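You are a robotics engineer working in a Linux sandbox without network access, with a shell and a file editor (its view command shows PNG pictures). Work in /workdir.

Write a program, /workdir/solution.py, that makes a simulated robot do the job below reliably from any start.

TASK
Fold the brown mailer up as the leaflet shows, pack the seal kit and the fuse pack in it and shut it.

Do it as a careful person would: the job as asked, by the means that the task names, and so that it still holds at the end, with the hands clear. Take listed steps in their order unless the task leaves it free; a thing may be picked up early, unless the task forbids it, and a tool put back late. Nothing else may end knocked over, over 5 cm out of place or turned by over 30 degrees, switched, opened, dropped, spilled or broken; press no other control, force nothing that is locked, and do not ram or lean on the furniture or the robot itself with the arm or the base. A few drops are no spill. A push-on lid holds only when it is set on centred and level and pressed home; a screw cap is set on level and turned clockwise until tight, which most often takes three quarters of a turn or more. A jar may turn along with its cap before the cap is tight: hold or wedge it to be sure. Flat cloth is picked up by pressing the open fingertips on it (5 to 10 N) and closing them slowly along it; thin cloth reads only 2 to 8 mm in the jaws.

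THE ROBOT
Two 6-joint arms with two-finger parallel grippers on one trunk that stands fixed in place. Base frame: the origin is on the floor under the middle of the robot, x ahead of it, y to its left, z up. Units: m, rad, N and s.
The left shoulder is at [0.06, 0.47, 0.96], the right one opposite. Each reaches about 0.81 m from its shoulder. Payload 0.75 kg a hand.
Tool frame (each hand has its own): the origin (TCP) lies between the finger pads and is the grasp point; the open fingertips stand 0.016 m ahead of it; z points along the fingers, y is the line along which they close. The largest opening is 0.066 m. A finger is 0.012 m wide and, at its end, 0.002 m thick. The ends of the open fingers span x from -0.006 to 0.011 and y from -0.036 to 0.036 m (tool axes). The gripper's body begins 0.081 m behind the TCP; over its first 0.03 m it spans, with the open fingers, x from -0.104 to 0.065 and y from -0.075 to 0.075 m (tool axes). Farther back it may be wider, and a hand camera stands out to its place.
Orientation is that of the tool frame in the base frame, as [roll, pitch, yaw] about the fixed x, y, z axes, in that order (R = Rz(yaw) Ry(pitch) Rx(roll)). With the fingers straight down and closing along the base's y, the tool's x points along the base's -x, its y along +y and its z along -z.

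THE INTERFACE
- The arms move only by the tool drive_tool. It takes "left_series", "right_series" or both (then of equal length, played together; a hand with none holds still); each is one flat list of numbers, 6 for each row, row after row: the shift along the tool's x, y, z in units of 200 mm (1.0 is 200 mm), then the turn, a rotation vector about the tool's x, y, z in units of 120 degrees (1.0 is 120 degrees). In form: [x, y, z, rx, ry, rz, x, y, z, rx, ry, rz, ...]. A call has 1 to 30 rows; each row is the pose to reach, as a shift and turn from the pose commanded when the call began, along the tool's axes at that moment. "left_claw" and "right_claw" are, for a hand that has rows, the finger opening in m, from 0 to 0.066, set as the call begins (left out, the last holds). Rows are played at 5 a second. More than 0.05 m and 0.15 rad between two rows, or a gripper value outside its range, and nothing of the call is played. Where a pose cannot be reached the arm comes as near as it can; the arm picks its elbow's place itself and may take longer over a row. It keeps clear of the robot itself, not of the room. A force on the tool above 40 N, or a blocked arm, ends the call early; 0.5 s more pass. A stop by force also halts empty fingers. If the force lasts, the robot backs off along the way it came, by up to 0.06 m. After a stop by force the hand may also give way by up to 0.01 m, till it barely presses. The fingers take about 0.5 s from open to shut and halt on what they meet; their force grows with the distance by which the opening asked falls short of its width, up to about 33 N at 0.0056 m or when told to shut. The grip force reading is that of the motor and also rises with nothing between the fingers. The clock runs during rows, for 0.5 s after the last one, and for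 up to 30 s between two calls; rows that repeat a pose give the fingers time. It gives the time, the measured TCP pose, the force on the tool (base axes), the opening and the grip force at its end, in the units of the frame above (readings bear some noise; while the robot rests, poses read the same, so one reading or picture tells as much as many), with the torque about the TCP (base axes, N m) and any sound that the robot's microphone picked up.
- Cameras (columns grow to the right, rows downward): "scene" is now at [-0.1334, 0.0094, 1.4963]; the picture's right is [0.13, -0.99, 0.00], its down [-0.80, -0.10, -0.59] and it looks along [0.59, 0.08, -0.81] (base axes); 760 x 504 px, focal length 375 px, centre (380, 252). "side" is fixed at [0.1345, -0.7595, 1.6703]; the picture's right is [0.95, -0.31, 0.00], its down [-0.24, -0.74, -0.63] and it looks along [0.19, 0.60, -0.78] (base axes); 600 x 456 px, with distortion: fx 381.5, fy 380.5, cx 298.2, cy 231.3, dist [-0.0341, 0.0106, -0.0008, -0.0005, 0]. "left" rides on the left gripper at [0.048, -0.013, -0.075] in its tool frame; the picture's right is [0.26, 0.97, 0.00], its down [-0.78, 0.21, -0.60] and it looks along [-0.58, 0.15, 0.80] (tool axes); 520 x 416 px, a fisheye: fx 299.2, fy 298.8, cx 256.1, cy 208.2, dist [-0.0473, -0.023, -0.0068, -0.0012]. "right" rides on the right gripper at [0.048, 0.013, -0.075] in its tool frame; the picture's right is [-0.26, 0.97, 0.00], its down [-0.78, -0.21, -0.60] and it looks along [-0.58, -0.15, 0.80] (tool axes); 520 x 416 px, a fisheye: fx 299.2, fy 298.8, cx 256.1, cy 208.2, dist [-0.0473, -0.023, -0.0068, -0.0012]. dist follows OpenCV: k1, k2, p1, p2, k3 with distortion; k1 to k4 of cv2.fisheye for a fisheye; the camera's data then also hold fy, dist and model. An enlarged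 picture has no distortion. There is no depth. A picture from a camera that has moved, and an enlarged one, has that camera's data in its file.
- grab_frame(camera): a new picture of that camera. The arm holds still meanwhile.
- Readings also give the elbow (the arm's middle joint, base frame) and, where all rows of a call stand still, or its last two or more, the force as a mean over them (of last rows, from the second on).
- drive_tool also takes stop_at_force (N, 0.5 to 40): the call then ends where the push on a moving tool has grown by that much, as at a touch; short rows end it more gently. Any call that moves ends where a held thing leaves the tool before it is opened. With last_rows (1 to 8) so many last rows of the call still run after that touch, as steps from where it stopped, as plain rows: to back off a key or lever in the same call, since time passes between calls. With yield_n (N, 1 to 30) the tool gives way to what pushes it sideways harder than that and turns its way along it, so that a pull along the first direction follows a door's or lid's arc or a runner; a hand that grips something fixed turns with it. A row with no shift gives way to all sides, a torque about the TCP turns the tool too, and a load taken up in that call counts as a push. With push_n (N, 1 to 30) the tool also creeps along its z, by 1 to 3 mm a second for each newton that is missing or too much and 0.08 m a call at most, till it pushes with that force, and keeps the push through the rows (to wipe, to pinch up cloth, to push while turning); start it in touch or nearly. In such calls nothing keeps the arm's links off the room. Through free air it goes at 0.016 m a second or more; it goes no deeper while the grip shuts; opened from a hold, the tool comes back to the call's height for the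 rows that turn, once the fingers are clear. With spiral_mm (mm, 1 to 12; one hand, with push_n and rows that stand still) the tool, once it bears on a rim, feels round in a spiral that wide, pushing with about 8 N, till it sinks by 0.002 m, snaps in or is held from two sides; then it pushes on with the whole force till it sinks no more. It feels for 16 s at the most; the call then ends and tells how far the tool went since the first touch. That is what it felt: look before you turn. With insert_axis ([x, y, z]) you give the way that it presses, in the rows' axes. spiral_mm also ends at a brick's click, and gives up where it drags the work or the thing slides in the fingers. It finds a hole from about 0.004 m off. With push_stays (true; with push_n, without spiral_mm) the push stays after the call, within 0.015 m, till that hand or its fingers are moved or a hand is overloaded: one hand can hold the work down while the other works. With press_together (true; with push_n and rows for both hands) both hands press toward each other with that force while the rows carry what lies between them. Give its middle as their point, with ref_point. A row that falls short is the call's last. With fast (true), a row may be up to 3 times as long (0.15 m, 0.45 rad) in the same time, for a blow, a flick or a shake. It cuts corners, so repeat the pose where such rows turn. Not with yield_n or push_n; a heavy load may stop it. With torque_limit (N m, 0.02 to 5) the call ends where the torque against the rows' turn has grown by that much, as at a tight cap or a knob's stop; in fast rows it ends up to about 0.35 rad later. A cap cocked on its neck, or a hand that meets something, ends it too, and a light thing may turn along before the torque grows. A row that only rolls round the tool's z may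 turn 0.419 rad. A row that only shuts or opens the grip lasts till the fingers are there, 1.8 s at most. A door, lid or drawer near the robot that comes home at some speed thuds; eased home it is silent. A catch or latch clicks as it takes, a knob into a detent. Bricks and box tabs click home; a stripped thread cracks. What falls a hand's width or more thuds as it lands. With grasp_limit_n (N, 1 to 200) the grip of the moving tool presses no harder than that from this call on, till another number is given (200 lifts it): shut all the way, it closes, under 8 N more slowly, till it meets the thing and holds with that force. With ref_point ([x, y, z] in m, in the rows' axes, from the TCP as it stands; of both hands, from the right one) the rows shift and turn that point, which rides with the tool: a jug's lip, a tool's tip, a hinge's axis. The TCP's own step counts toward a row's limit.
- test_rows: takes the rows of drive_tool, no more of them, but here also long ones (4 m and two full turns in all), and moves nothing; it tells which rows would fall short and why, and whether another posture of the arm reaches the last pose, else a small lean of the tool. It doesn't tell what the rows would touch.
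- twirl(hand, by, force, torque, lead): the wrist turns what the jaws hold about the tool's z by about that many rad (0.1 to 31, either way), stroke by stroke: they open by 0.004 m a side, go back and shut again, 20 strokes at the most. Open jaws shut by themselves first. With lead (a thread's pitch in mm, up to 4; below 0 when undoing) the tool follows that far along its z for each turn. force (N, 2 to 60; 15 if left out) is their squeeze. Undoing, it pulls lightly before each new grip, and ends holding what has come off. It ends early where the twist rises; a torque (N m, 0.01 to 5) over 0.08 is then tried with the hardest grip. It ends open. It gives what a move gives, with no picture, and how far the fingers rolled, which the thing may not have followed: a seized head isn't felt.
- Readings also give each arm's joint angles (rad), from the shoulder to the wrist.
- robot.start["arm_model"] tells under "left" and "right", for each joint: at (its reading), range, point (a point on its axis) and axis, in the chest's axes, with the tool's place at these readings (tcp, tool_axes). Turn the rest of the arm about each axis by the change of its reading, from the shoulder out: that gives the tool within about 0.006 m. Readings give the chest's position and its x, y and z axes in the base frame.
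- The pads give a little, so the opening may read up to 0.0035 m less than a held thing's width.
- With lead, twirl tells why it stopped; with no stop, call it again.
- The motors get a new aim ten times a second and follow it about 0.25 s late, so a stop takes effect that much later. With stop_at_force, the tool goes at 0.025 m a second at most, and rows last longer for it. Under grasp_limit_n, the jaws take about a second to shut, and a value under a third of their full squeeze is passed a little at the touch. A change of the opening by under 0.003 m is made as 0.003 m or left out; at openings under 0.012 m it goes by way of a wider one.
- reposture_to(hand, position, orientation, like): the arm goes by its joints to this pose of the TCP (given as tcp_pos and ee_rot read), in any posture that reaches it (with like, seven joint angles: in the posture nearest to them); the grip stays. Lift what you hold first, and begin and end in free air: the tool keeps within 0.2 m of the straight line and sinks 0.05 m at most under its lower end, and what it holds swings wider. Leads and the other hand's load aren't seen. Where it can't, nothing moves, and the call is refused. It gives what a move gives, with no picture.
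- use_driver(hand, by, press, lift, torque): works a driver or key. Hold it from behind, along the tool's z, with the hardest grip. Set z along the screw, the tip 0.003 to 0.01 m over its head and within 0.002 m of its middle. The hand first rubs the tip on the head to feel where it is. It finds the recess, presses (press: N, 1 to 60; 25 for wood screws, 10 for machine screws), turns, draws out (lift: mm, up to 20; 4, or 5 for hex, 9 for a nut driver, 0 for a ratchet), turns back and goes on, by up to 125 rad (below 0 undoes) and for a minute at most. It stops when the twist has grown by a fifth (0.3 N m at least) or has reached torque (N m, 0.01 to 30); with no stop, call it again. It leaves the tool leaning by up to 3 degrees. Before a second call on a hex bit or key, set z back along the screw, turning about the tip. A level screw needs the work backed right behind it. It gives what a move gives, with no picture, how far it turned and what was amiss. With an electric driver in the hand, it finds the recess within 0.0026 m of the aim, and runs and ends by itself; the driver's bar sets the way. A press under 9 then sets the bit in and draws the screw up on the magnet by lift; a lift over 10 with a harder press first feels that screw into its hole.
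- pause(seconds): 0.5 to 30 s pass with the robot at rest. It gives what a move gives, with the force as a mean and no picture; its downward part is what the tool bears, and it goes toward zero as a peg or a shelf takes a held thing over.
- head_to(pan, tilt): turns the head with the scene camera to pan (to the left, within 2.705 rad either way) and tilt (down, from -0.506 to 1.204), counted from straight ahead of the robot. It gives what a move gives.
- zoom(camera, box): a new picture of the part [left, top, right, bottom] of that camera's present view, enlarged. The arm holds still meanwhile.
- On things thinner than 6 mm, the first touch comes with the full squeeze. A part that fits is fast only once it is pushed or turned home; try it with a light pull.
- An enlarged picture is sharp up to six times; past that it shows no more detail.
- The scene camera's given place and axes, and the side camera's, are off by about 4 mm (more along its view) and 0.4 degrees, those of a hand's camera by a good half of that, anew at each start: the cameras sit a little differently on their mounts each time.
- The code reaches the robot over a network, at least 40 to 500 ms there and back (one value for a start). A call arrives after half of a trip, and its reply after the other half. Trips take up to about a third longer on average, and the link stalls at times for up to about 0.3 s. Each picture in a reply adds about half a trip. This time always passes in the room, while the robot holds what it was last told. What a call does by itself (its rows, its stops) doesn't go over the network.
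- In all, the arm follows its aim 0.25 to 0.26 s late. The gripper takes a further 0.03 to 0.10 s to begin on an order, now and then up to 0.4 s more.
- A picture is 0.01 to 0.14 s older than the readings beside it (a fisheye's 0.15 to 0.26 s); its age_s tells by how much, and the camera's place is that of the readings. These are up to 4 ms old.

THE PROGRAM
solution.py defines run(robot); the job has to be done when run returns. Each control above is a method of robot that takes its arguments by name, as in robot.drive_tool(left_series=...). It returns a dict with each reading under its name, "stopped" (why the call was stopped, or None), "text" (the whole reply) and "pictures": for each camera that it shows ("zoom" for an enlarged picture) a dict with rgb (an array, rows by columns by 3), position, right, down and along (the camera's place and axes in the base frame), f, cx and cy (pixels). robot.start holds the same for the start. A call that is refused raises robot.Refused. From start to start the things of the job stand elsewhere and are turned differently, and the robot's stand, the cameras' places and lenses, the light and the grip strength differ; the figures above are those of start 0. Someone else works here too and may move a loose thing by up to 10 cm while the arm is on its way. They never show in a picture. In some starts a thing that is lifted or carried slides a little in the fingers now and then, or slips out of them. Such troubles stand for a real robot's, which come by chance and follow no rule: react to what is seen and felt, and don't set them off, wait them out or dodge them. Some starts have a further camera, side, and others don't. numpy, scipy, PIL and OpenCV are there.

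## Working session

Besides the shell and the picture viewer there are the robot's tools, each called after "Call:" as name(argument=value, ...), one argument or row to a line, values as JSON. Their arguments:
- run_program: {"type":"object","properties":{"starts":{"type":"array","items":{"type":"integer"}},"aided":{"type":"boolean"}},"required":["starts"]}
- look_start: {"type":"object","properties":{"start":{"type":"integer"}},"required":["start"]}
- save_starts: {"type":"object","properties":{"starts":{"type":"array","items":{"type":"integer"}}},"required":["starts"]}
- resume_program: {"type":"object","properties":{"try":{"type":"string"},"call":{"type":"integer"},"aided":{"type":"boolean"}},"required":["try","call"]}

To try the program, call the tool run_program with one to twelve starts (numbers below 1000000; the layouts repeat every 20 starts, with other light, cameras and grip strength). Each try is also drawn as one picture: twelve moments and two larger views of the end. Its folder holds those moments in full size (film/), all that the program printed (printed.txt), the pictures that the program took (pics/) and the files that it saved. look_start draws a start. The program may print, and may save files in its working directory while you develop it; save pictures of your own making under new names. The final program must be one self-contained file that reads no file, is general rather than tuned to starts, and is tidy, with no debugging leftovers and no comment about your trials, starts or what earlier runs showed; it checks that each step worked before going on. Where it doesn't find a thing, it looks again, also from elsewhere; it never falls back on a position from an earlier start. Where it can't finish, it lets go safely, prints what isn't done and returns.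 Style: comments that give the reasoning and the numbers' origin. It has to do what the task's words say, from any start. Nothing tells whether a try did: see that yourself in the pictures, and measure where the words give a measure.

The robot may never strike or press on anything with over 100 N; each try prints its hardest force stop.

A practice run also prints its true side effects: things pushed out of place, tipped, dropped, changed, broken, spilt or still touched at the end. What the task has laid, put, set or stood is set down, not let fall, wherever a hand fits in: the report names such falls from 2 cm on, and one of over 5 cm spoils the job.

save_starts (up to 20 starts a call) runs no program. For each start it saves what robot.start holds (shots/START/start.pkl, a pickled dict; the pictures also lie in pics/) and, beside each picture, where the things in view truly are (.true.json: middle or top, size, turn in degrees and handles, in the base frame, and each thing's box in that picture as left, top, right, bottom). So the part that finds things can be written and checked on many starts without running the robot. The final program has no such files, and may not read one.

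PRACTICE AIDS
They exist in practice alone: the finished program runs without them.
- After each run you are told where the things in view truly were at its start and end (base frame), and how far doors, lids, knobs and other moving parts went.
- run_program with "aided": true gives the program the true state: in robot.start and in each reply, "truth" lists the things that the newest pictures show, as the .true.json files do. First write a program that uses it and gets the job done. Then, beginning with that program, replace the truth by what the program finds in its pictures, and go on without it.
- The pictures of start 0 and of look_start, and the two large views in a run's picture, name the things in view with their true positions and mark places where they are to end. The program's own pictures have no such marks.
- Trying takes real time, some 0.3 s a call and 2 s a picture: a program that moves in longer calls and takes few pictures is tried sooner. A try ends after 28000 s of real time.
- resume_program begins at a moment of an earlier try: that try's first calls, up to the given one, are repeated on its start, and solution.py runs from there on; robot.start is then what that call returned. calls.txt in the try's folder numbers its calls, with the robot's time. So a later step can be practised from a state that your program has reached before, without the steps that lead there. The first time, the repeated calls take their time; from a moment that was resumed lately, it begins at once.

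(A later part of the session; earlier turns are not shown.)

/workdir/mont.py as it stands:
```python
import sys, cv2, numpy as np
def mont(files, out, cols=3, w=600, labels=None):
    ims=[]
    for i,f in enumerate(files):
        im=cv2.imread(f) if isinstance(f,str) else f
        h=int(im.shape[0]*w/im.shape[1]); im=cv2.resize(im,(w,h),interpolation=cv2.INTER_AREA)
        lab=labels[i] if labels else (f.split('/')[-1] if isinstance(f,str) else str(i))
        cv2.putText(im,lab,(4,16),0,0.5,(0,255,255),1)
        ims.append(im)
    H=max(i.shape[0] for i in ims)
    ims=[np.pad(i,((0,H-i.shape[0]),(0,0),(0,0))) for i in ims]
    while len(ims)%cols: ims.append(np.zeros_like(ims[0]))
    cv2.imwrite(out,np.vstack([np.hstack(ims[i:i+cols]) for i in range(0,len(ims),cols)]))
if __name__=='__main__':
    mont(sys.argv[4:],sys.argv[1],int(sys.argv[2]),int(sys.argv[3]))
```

Call:
run_program(
  starts=[6],
  aided=true,
)

```text
start 6: the program ran to its end; ended at 364 s after 48 calls; force stops 0; side effects: spares mailer is still touched; picture: runs/020_start6/film.png
truly, at the start (base frame, m): brown mailer middle [0.343, -0.005, 0.741], turned -83.0 degrees; seal kit middle [0.539, 0.279, 0.749], turned 55.0 degrees; brown mailer inside top [0.347, -0.004, 0.743], turned -83.0 degrees; fuse pack middle [0.5, -0.23, 0.749], turned -88.0 degrees; brown mailer left outer wall middle [0.327, 0.124, 0.741], turned to -0.0 degrees (shut 90.0, open 0.0); brown mailer left wall top middle [0.323, 0.159, 0.741], turned to 0.0 degrees (shut 90.0, open 0.0); brown mailer left inner wall middle [0.318, 0.193, 0.741], turned to 0.0 degrees (shut 90.0, open 0.0); brown mailer left back ear middle [0.416, 0.126, 0.741], turned to 0.0 degrees (shut 90.0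, open 0.0); brown mailer left front ear middle [0.239, 0.104, 0.741], turned to -0.0 degrees (shut 90.0, open 0.0); brown mailer back wall middle [0.433, 0.006, 0.741], turned to -0.0 degrees (shut 90.0, open 0.0); brown mailer front wall middle [0.253, -0.016, 0.741], turned to 0.0 degrees (shut 90.0, open 0.0); brown mailer left lid wing middle [0.508, 0.127, 0.741], turned to 0.0 degrees (shut 90.0, open 0.0); brown mailer lid middle [0.521, 0.017, 0.741], turned to -0.0 degrees (shut 90.0, open 0.0); brown mailer right outer wall middle [0.359, -0.134, 0.741], turned to -0.0 degrees (shut 90.0, open 0.0); brown mailer right back ear middle [0.446, -0.114, 0.741], turned to 0.0 degrees (shut 90.0, open 0.0); brown mailer right front ear middle [0.269, -0.136, 0.741], turned to -0.0 degrees (shut 90.0, open 0.0)
truly, at the end (base frame, m): brown mailer middle [0.343, -0.005, 0.741], turned -83.0 degrees; seal kit middle [0.539, 0.279, 0.749], turned 55.0 degrees; brown mailer inside top [0.347, -0.005, 0.743], turned -83.0 degrees; fuse pack middle [0.5, -0.23, 0.749], turned -88.0 degrees; brown mailer left outer wall middle [0.328, 0.124, 0.742], turned to 0.0 degrees (shut 90.0, open 0.0); brown mailer right back ear middle [0.442, -0.083, 0.767], turned to 103.8 degrees (shut 90.0, open 0.0); brown mailer left wall top middle [0.324, 0.158, 0.742], turned to -0.0 degrees (shut 90.0, open 0.0); brown mailer right outer wall middle [0.359, -0.134, 0.742], turned to 0.1 degrees (shut 90.0, open 0.0); brown mailer left front ear middle [0.241, 0.105, 0.742], turned to 0.2 degrees (shut 90.0, open 0.0); brown mailer right wall top middle [0.363, -0.169, 0.742], turned to -0.2 degrees (shut 90.0, open 0.0); brown mailer left back ear middle [0.418, 0.125, 0.742],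 turned to 0.1 degrees (shut 90.0, open 0.0); brown mailer right lid wing middle [0.535, -0.094, 0.742], turned to 0.0 degrees (shut 90.0, open 0.0); brown mailer left inner wall middle [0.32, 0.192, 0.742], turned to -0.0 degrees (shut 90.0, open 0.0); brown mailer right inner wall middle [0.367, -0.203, 0.742], turned to -0.1 degrees (shut 90.0, open 0.0); brown mailer front wall middle [0.254, -0.016, 0.742], turned to 0.0 degrees (shut 90.0, open 0.0); brown mailer back wall middle [0.434, 0.005, 0.741], turned to -0.0 degrees (shut 90.0, open 0.0)
truly, parts that move: brown mailer left outer wall turns from 90 (shut) to 0 (open) degrees: -0 at the start, -0 to 0.1 on the way, 0 at the end; brown mailer left wall top turns from 90 (shut) to 0 (open) degrees: 0 at the start, 0 to 0 on the way, -0 at the end; brown mailer left inner wall turns from 90 (shut) to 0 (open) degrees: 0 at the start, 0 to 0 on the way, -0 at the end; brown mailer left back ear turns from 90 (shut) to 0 (open) degrees: 0 at the start, 0 to 0.1 on the way, 0.1 at the end; brown mailer left front ear turns from 90 (shut) to 0 (open) degrees: -0 at the start, -0 to 0.2 on the way, 0.2 at the end; brown mailer back wall turns from 90 (shut) to 0 (open) degrees: -0 at the start, -0 to -0 on the way, -0 at the end; brown mailer front wall turns from 90 (shut) to 0 (open) degrees: 0 at the start, 0 to 0 on the way, 0 at the end; brown mailer left lid wing turns from 90 (shut) to 0 (open) degrees: 0 at the start, 0 to 0 on the way, 0 at the end
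4 hold l(-0.6 92.5 3.6) e(-0.6 2.5 -2.4) F(0 -1 -14) | (-1 1 1) -83.0  
edge [-1.8  0.5  0.6] 0.1
34.1
rest 11.9
18.7
120 0 112.6 112.6 rest 55.9 55.9
120 15 113.1 114.0 rest 67.1 67.1
120 15 113.4 113.9 rest 67.1 67.1
120 30 115.0 116.1 rest 68.5 68.5
120 60 116.1 117.5 rest 69.3 69.3
120 120 114.8 116.2 rest 69.3 69.3
180 0 172.0 172.0 rest 89.6 89.6
180 30 172.0 172.0 rest 103.8 103.8
```

```bash
cd /workdir && for d in runs/*; do echo $d $(stat -c %y $d/solution.py | cut -c12-19) $(stat -c %w $d | cut -c12-19) $(stat -c %y $d/pics/000_scene.png | cut -c12-19) $(stat -c %y $d/film.png | cut -c12-19) $(ls $d/film | tail -1) $(wc -l < $d/calls.txt) $(ls $d/pics/*.png | wc -l); done; nproc; uptime; tail -5 runs/020_start6/calls.txt | cut -c1-200
```

```text
runs/002_start0 05:53:07 05:53:07 00:00:00 00:00:00 11_3s.png 14 18
runs/003_start6 05:54:15 05:54:15 00:00:00 00:00:00 11_8s.png 11 10
runs/004_start6 05:55:02 05:55:01 00:00:00 00:00:00 11_33s.png 30 18
runs/005_start6 05:56:50 05:56:50 00:00:00 00:00:00 11_25s.png 23 7
runs/006_start6 05:57:51 05:57:51 00:00:00 00:00:00 11_51s.png 44 8
runs/007_start14 05:59:22 05:59:22 00:00:00 00:00:00 11_219s.png 154 30
runs/007_start6 05:59:23 05:59:23 00:00:00 00:00:00 11_239s.png 154 30
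runs/007_start9 05:59:23 05:59:23 00:00:00 00:00:00 11_231s.png 154 30
runs/008_start0 06:03:46 06:03:46 00:00:00 00:00:00 11_216s.png 133 20
runs/008_start14 06:03:45 06:03:45 00:00:00 00:00:00 11_452s.png 263 34
runs/008_start6 06:03:46 06:03:46 00:00:00 00:00:00 11_494s.png 269 34
runs/009_start6 06:10:05 06:10:05 00:00:00 00:00:00 11_69s.png 42 11
runs/010_start6 06:13:14 06:13:14 00:00:00 00:00:00 11_62s.png 32 9
runs/011_start6 06:15:24 06:15:24 00:00:00 00:00:00 11_52s.png 28 11
runs/012_start6 06:17:32 06:17:32 00:00:00 00:00:00 11_241s.png 113 5
runs/013_start6 06:24:11 06:24:11 00:00:00 00:00:00 11_34s.png 23 11
runs/014_start6 06:25:33 06:25:33 00:00:00 00:00:00 11_56s.png 38 15
runs/015_start6 06:27:38 06:27:38 00:00:00 00:00:00 11_47s.png 29 5
runs/016_start6 06:29:12 06:29:12 00:00:00 00:00:00 11_123s.png 47 8
runs/017_start6 06:32:11 06:32:11 00:00:00 00:00:00 11_182s.png 53 5
runs/018_start6 06:35:59 06:35:59 00:00:00 00:00:00 11_128s.png 53 5
runs/019_start6 06:39:28 06:39:28 00:00:00 00:00:00 11_253s.png 45 6
runs/020_start6 06:45:11 06:45:11 00:00:00 00:00:00 11_364s.png 48 5
2
 06:53:02 up  1:07,  0 users,  load average: 0.00, 0.00, 0.00
44 324.4 s drive_tool
45 328.4 s drive_tool
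46 344.1 s pause
47 359.7 s pause
48 363.6 s drive_tool
```

```bash
cd /workdir
for g in osmesa egl; do MUJOCO_GL=$g timeout 60 python -c "
import mujoco,time
print(mujoco.__version__)
m=mujoco.MjModel.from_xml_string('<mujoco><worldbody><light pos=\"0 0 1\"/><geom size=\".1\"/></worldbody></mujoco>');d=mujoco.MjData(m);r=mujoco.Renderer(m,400,600);mujoco.mj_forward(m,d);r.update_scene(d);t=time.time();print(r.render().mean(),time.time()-t)" 2>&1 | tail -2; done; python --version; pip list 2>/dev/null | head -50; cat err.py
```

```text
                                        ^^^^^^^^^^^^^^^^
AttributeError: 'NoneType' object has no attribute 'glGetError'
                         ^^^^^^^^^^^^^^^^^^^^^^^^^^^^^^
AttributeError: 'NoneType' object has no attribute 'eglQueryString'
Python 3.13.15
from dev import *; from kin import *
np.set_printoptions(suppress=True,linewidth=200,precision=1)
out=pickle.load(open('tmp/err.pkl','rb'))
for (st,h),L in out.items():
  for mode in ('off','flex','lash'):
    X=[];Y=[]
    for q,x,z in L:
        if z[2]>0.26: continue
        p,R,J,A,O=fk(h,q,True); C=np.zeros((6,6)); C[:3,:3]=R; C[3:,3:]=R
        c=p+R@[0.048,-0.013*SIDE[h],-0.091]; C[:3,3:]=np.cross(R.T,p-c).T
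        g=-np.cross(A,O[3]+0.1*R[:,2]-0.015*R[:,0]-O)[:,2]
        M=np.zeros((6,3)); M[0,0]=M[1,1]=1; M[5,2]=1; M[:3,2]=np.cross([0,0,1],p-[0.33,0,0])
        X.append(np.c_[J,C,J*(g*10*np.array([0,.2,.3,1,1,1]) if mode=='flex' else np.tanh(g/0.005))*(mode!='off'),M]);Y.append(x)
    X=np.array(X);Y=np.array(Y); w=np.array([1/0.0007]*3+[1/0.004]*3)
    sig=np.array([0.02]*6+[0.003]*3+[0.005]*3+[0.01]*6+[0.0005,0.0005,0.003])
    Xw=(X*w[:,None]).reshape(-1,X.shape[2]); c=np.linalg.solve(Xw.T@Xw+np.diag(1/sig**2),Xw.T@(Y*w).ravel()); r=Y-X@c
    print(st,h,mode,'off',c[:6]*1000,'cam',c[6:12]*1000,'g',c[12:18]*1000,'rms',r.std(0)*1000)
```

```bash
cd /workdir && python mont.py tmp/a.png 3 520 runs/014_start6/pics/0{14,15,28,29}_zoom.png runs/019_start6/pics/045_zoom.png runs/016_start6/pics/0{17,20}_zoom.png 2>&1 | tail -1; ls runs/016_start6/pics runs/003_start6/pics runs/004_start6/pics | grep png | tr '\n' ' '
```

```text
AttributeError: 'NoneType' object has no attribute 'shape'
000_left.png 000_right.png 000_scene.png 000_side.png 007_scene.png 008_side.png 009_left.png 010_right.png 011_zoom.png 012_zoom.png 000_left.png 000_right.png 000_scene.png 000_side.png 004_scene.png 005_side.png 006_zoom.png 007_zoom.png 008_zoom.png 009_zoom.png 011_right.png 012_scene.png 015_zoom.png 019_zoom.png 023_zoom.png 026_zoom.png 030_zoom.png 033_zoom.png 000_left.png 000_right.png 000_scene.png 000_side.png 006_zoom.png 015_zoom.png 018_zoom.png 022_zoom.png 
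```

```bash
cd /workdir && python mont.py tmp/a.png 3 480 $(ls runs/014_start6/pics/*zoom.png | sed -n '2p;3p;6p') runs/019_start6/pics/045_zoom.png runs/016_start6/pics/022_zoom.png runs/003_start6/pics/012_zoom.png 2>&1 | tail -1; cat runs/019_start6/pics/045_zoom.json; python -c "
import cv2;print(cv2.imread('runs/019_start6/pics/045_zoom.png').shape)"
```

```text
AttributeError: 'NoneType' object has no attribute 'shape'cat: runs/019_start6/pics/045_zoom.json: No such file or directory
[ WARN:0@0.008] global loadsave.cpp:275 findDecoder imread_('runs/019_start6/pics/045_zoom.png'): can't open/read file: check file path/integrity
Traceback (most recent call last):
  File "<string>", line 2, in <module>
    import cv2;print(cv2.imread('runs/019_start6/pics/045_zoom.png').shape)
                     ^^^^^^^^^^^^^^^^^^^^^^^^^^^^^^^^^^^^^^^^^^^^^^^^^^^^^
AttributeError: 'NoneType' object has no attribute 'shape'
```

View /workdir/tmp/a.png

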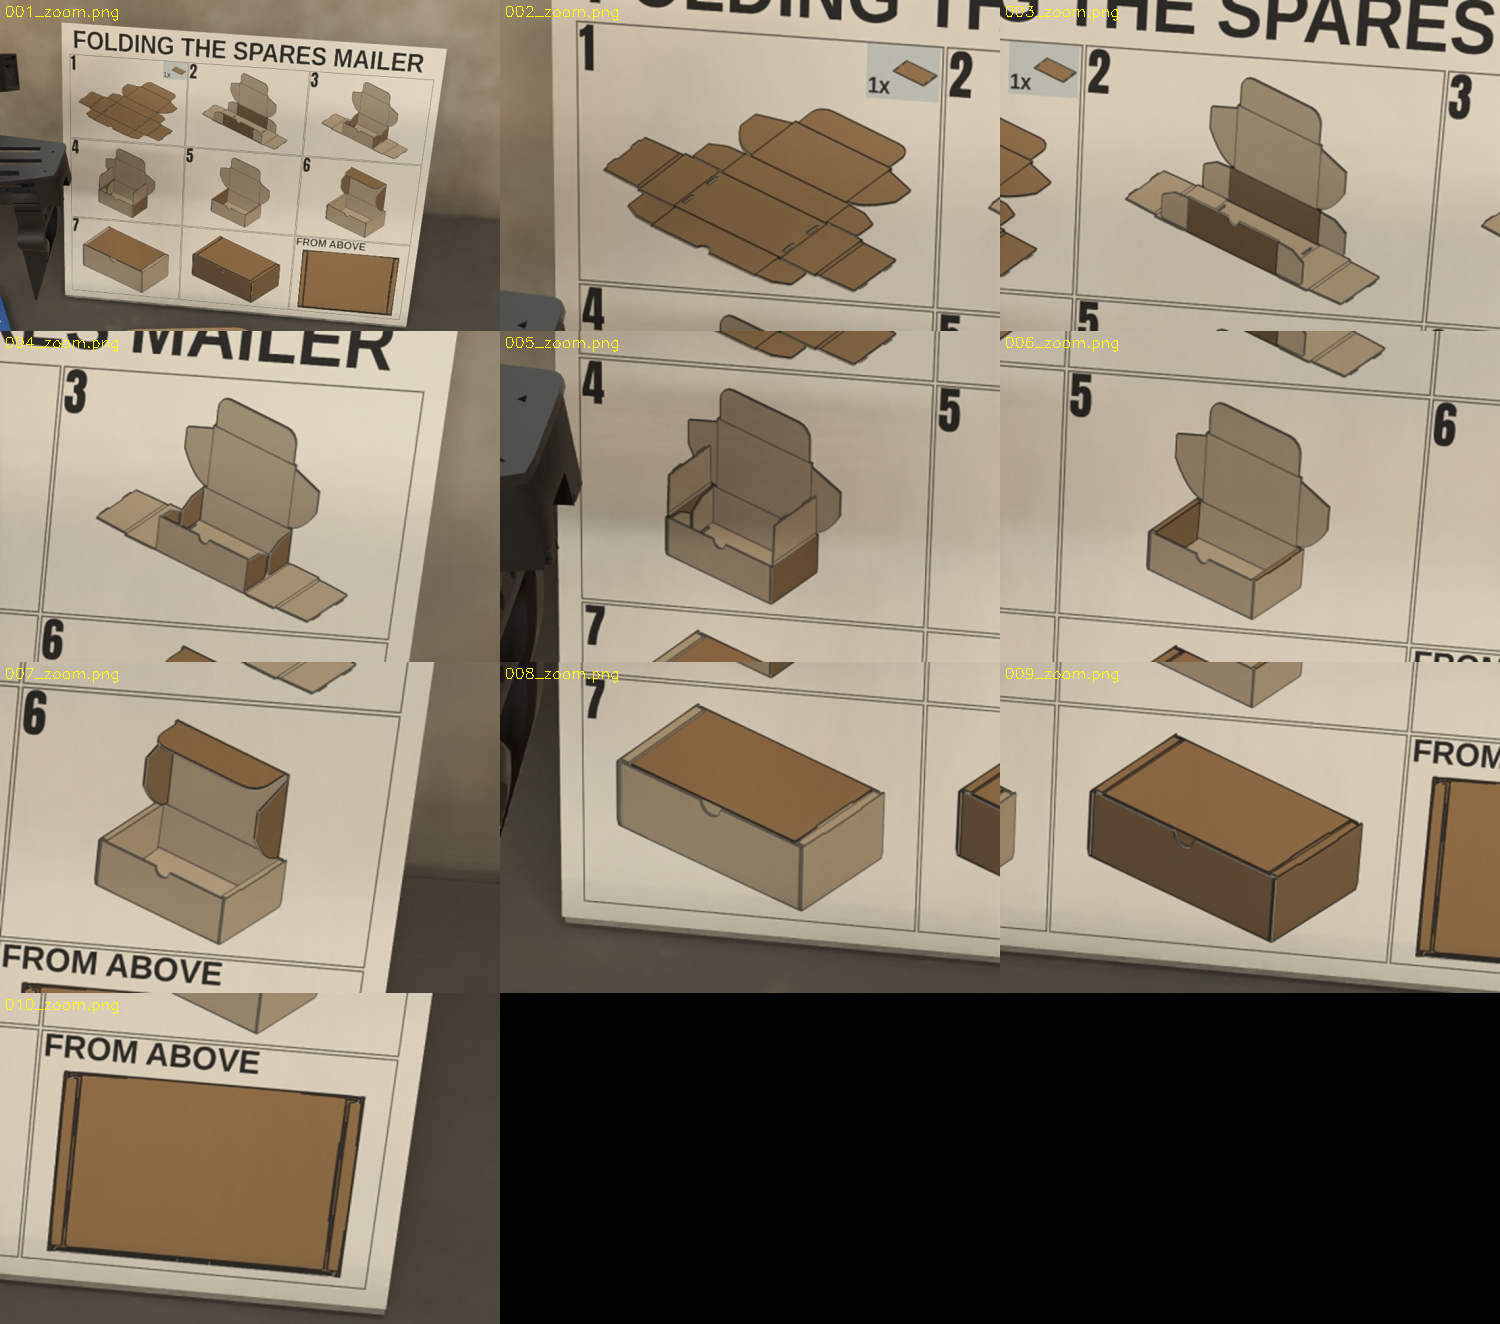

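```bash
cd /workdir && rm tmp/a.png; python mont.py tmp/a.png 3 440 $(ls runs/014_start6/pics/*zoom.png | sed -n '2p;3p;6p') $(ls runs/019_start6/pics/*zoom.png | tail -1) runs/016_start6/pics/022_zoom.png runs/003_start6/pics/012_zoom.png 2>&1 | tail -1; f=$(ls runs/019_start6/pics/*zoom.json | tail -1); cat $f | tr -d ' \n'; python -c "
import cv2;print(cv2.imread('$f'.replace('.true','').replace('json','png')).shape)"
```

```text
{"position":[-0.1369,0.0084,1.4923],"right":[0.1192,-0.9929,0.0],"down":[-0.8302,-0.0997,-0.5485],"along":[0.5445,0.0654,-0.8362],"f":2207.2,"cx":-117.0,"cy":231.0,"age_s":0.041}(504, 760, 3)
```

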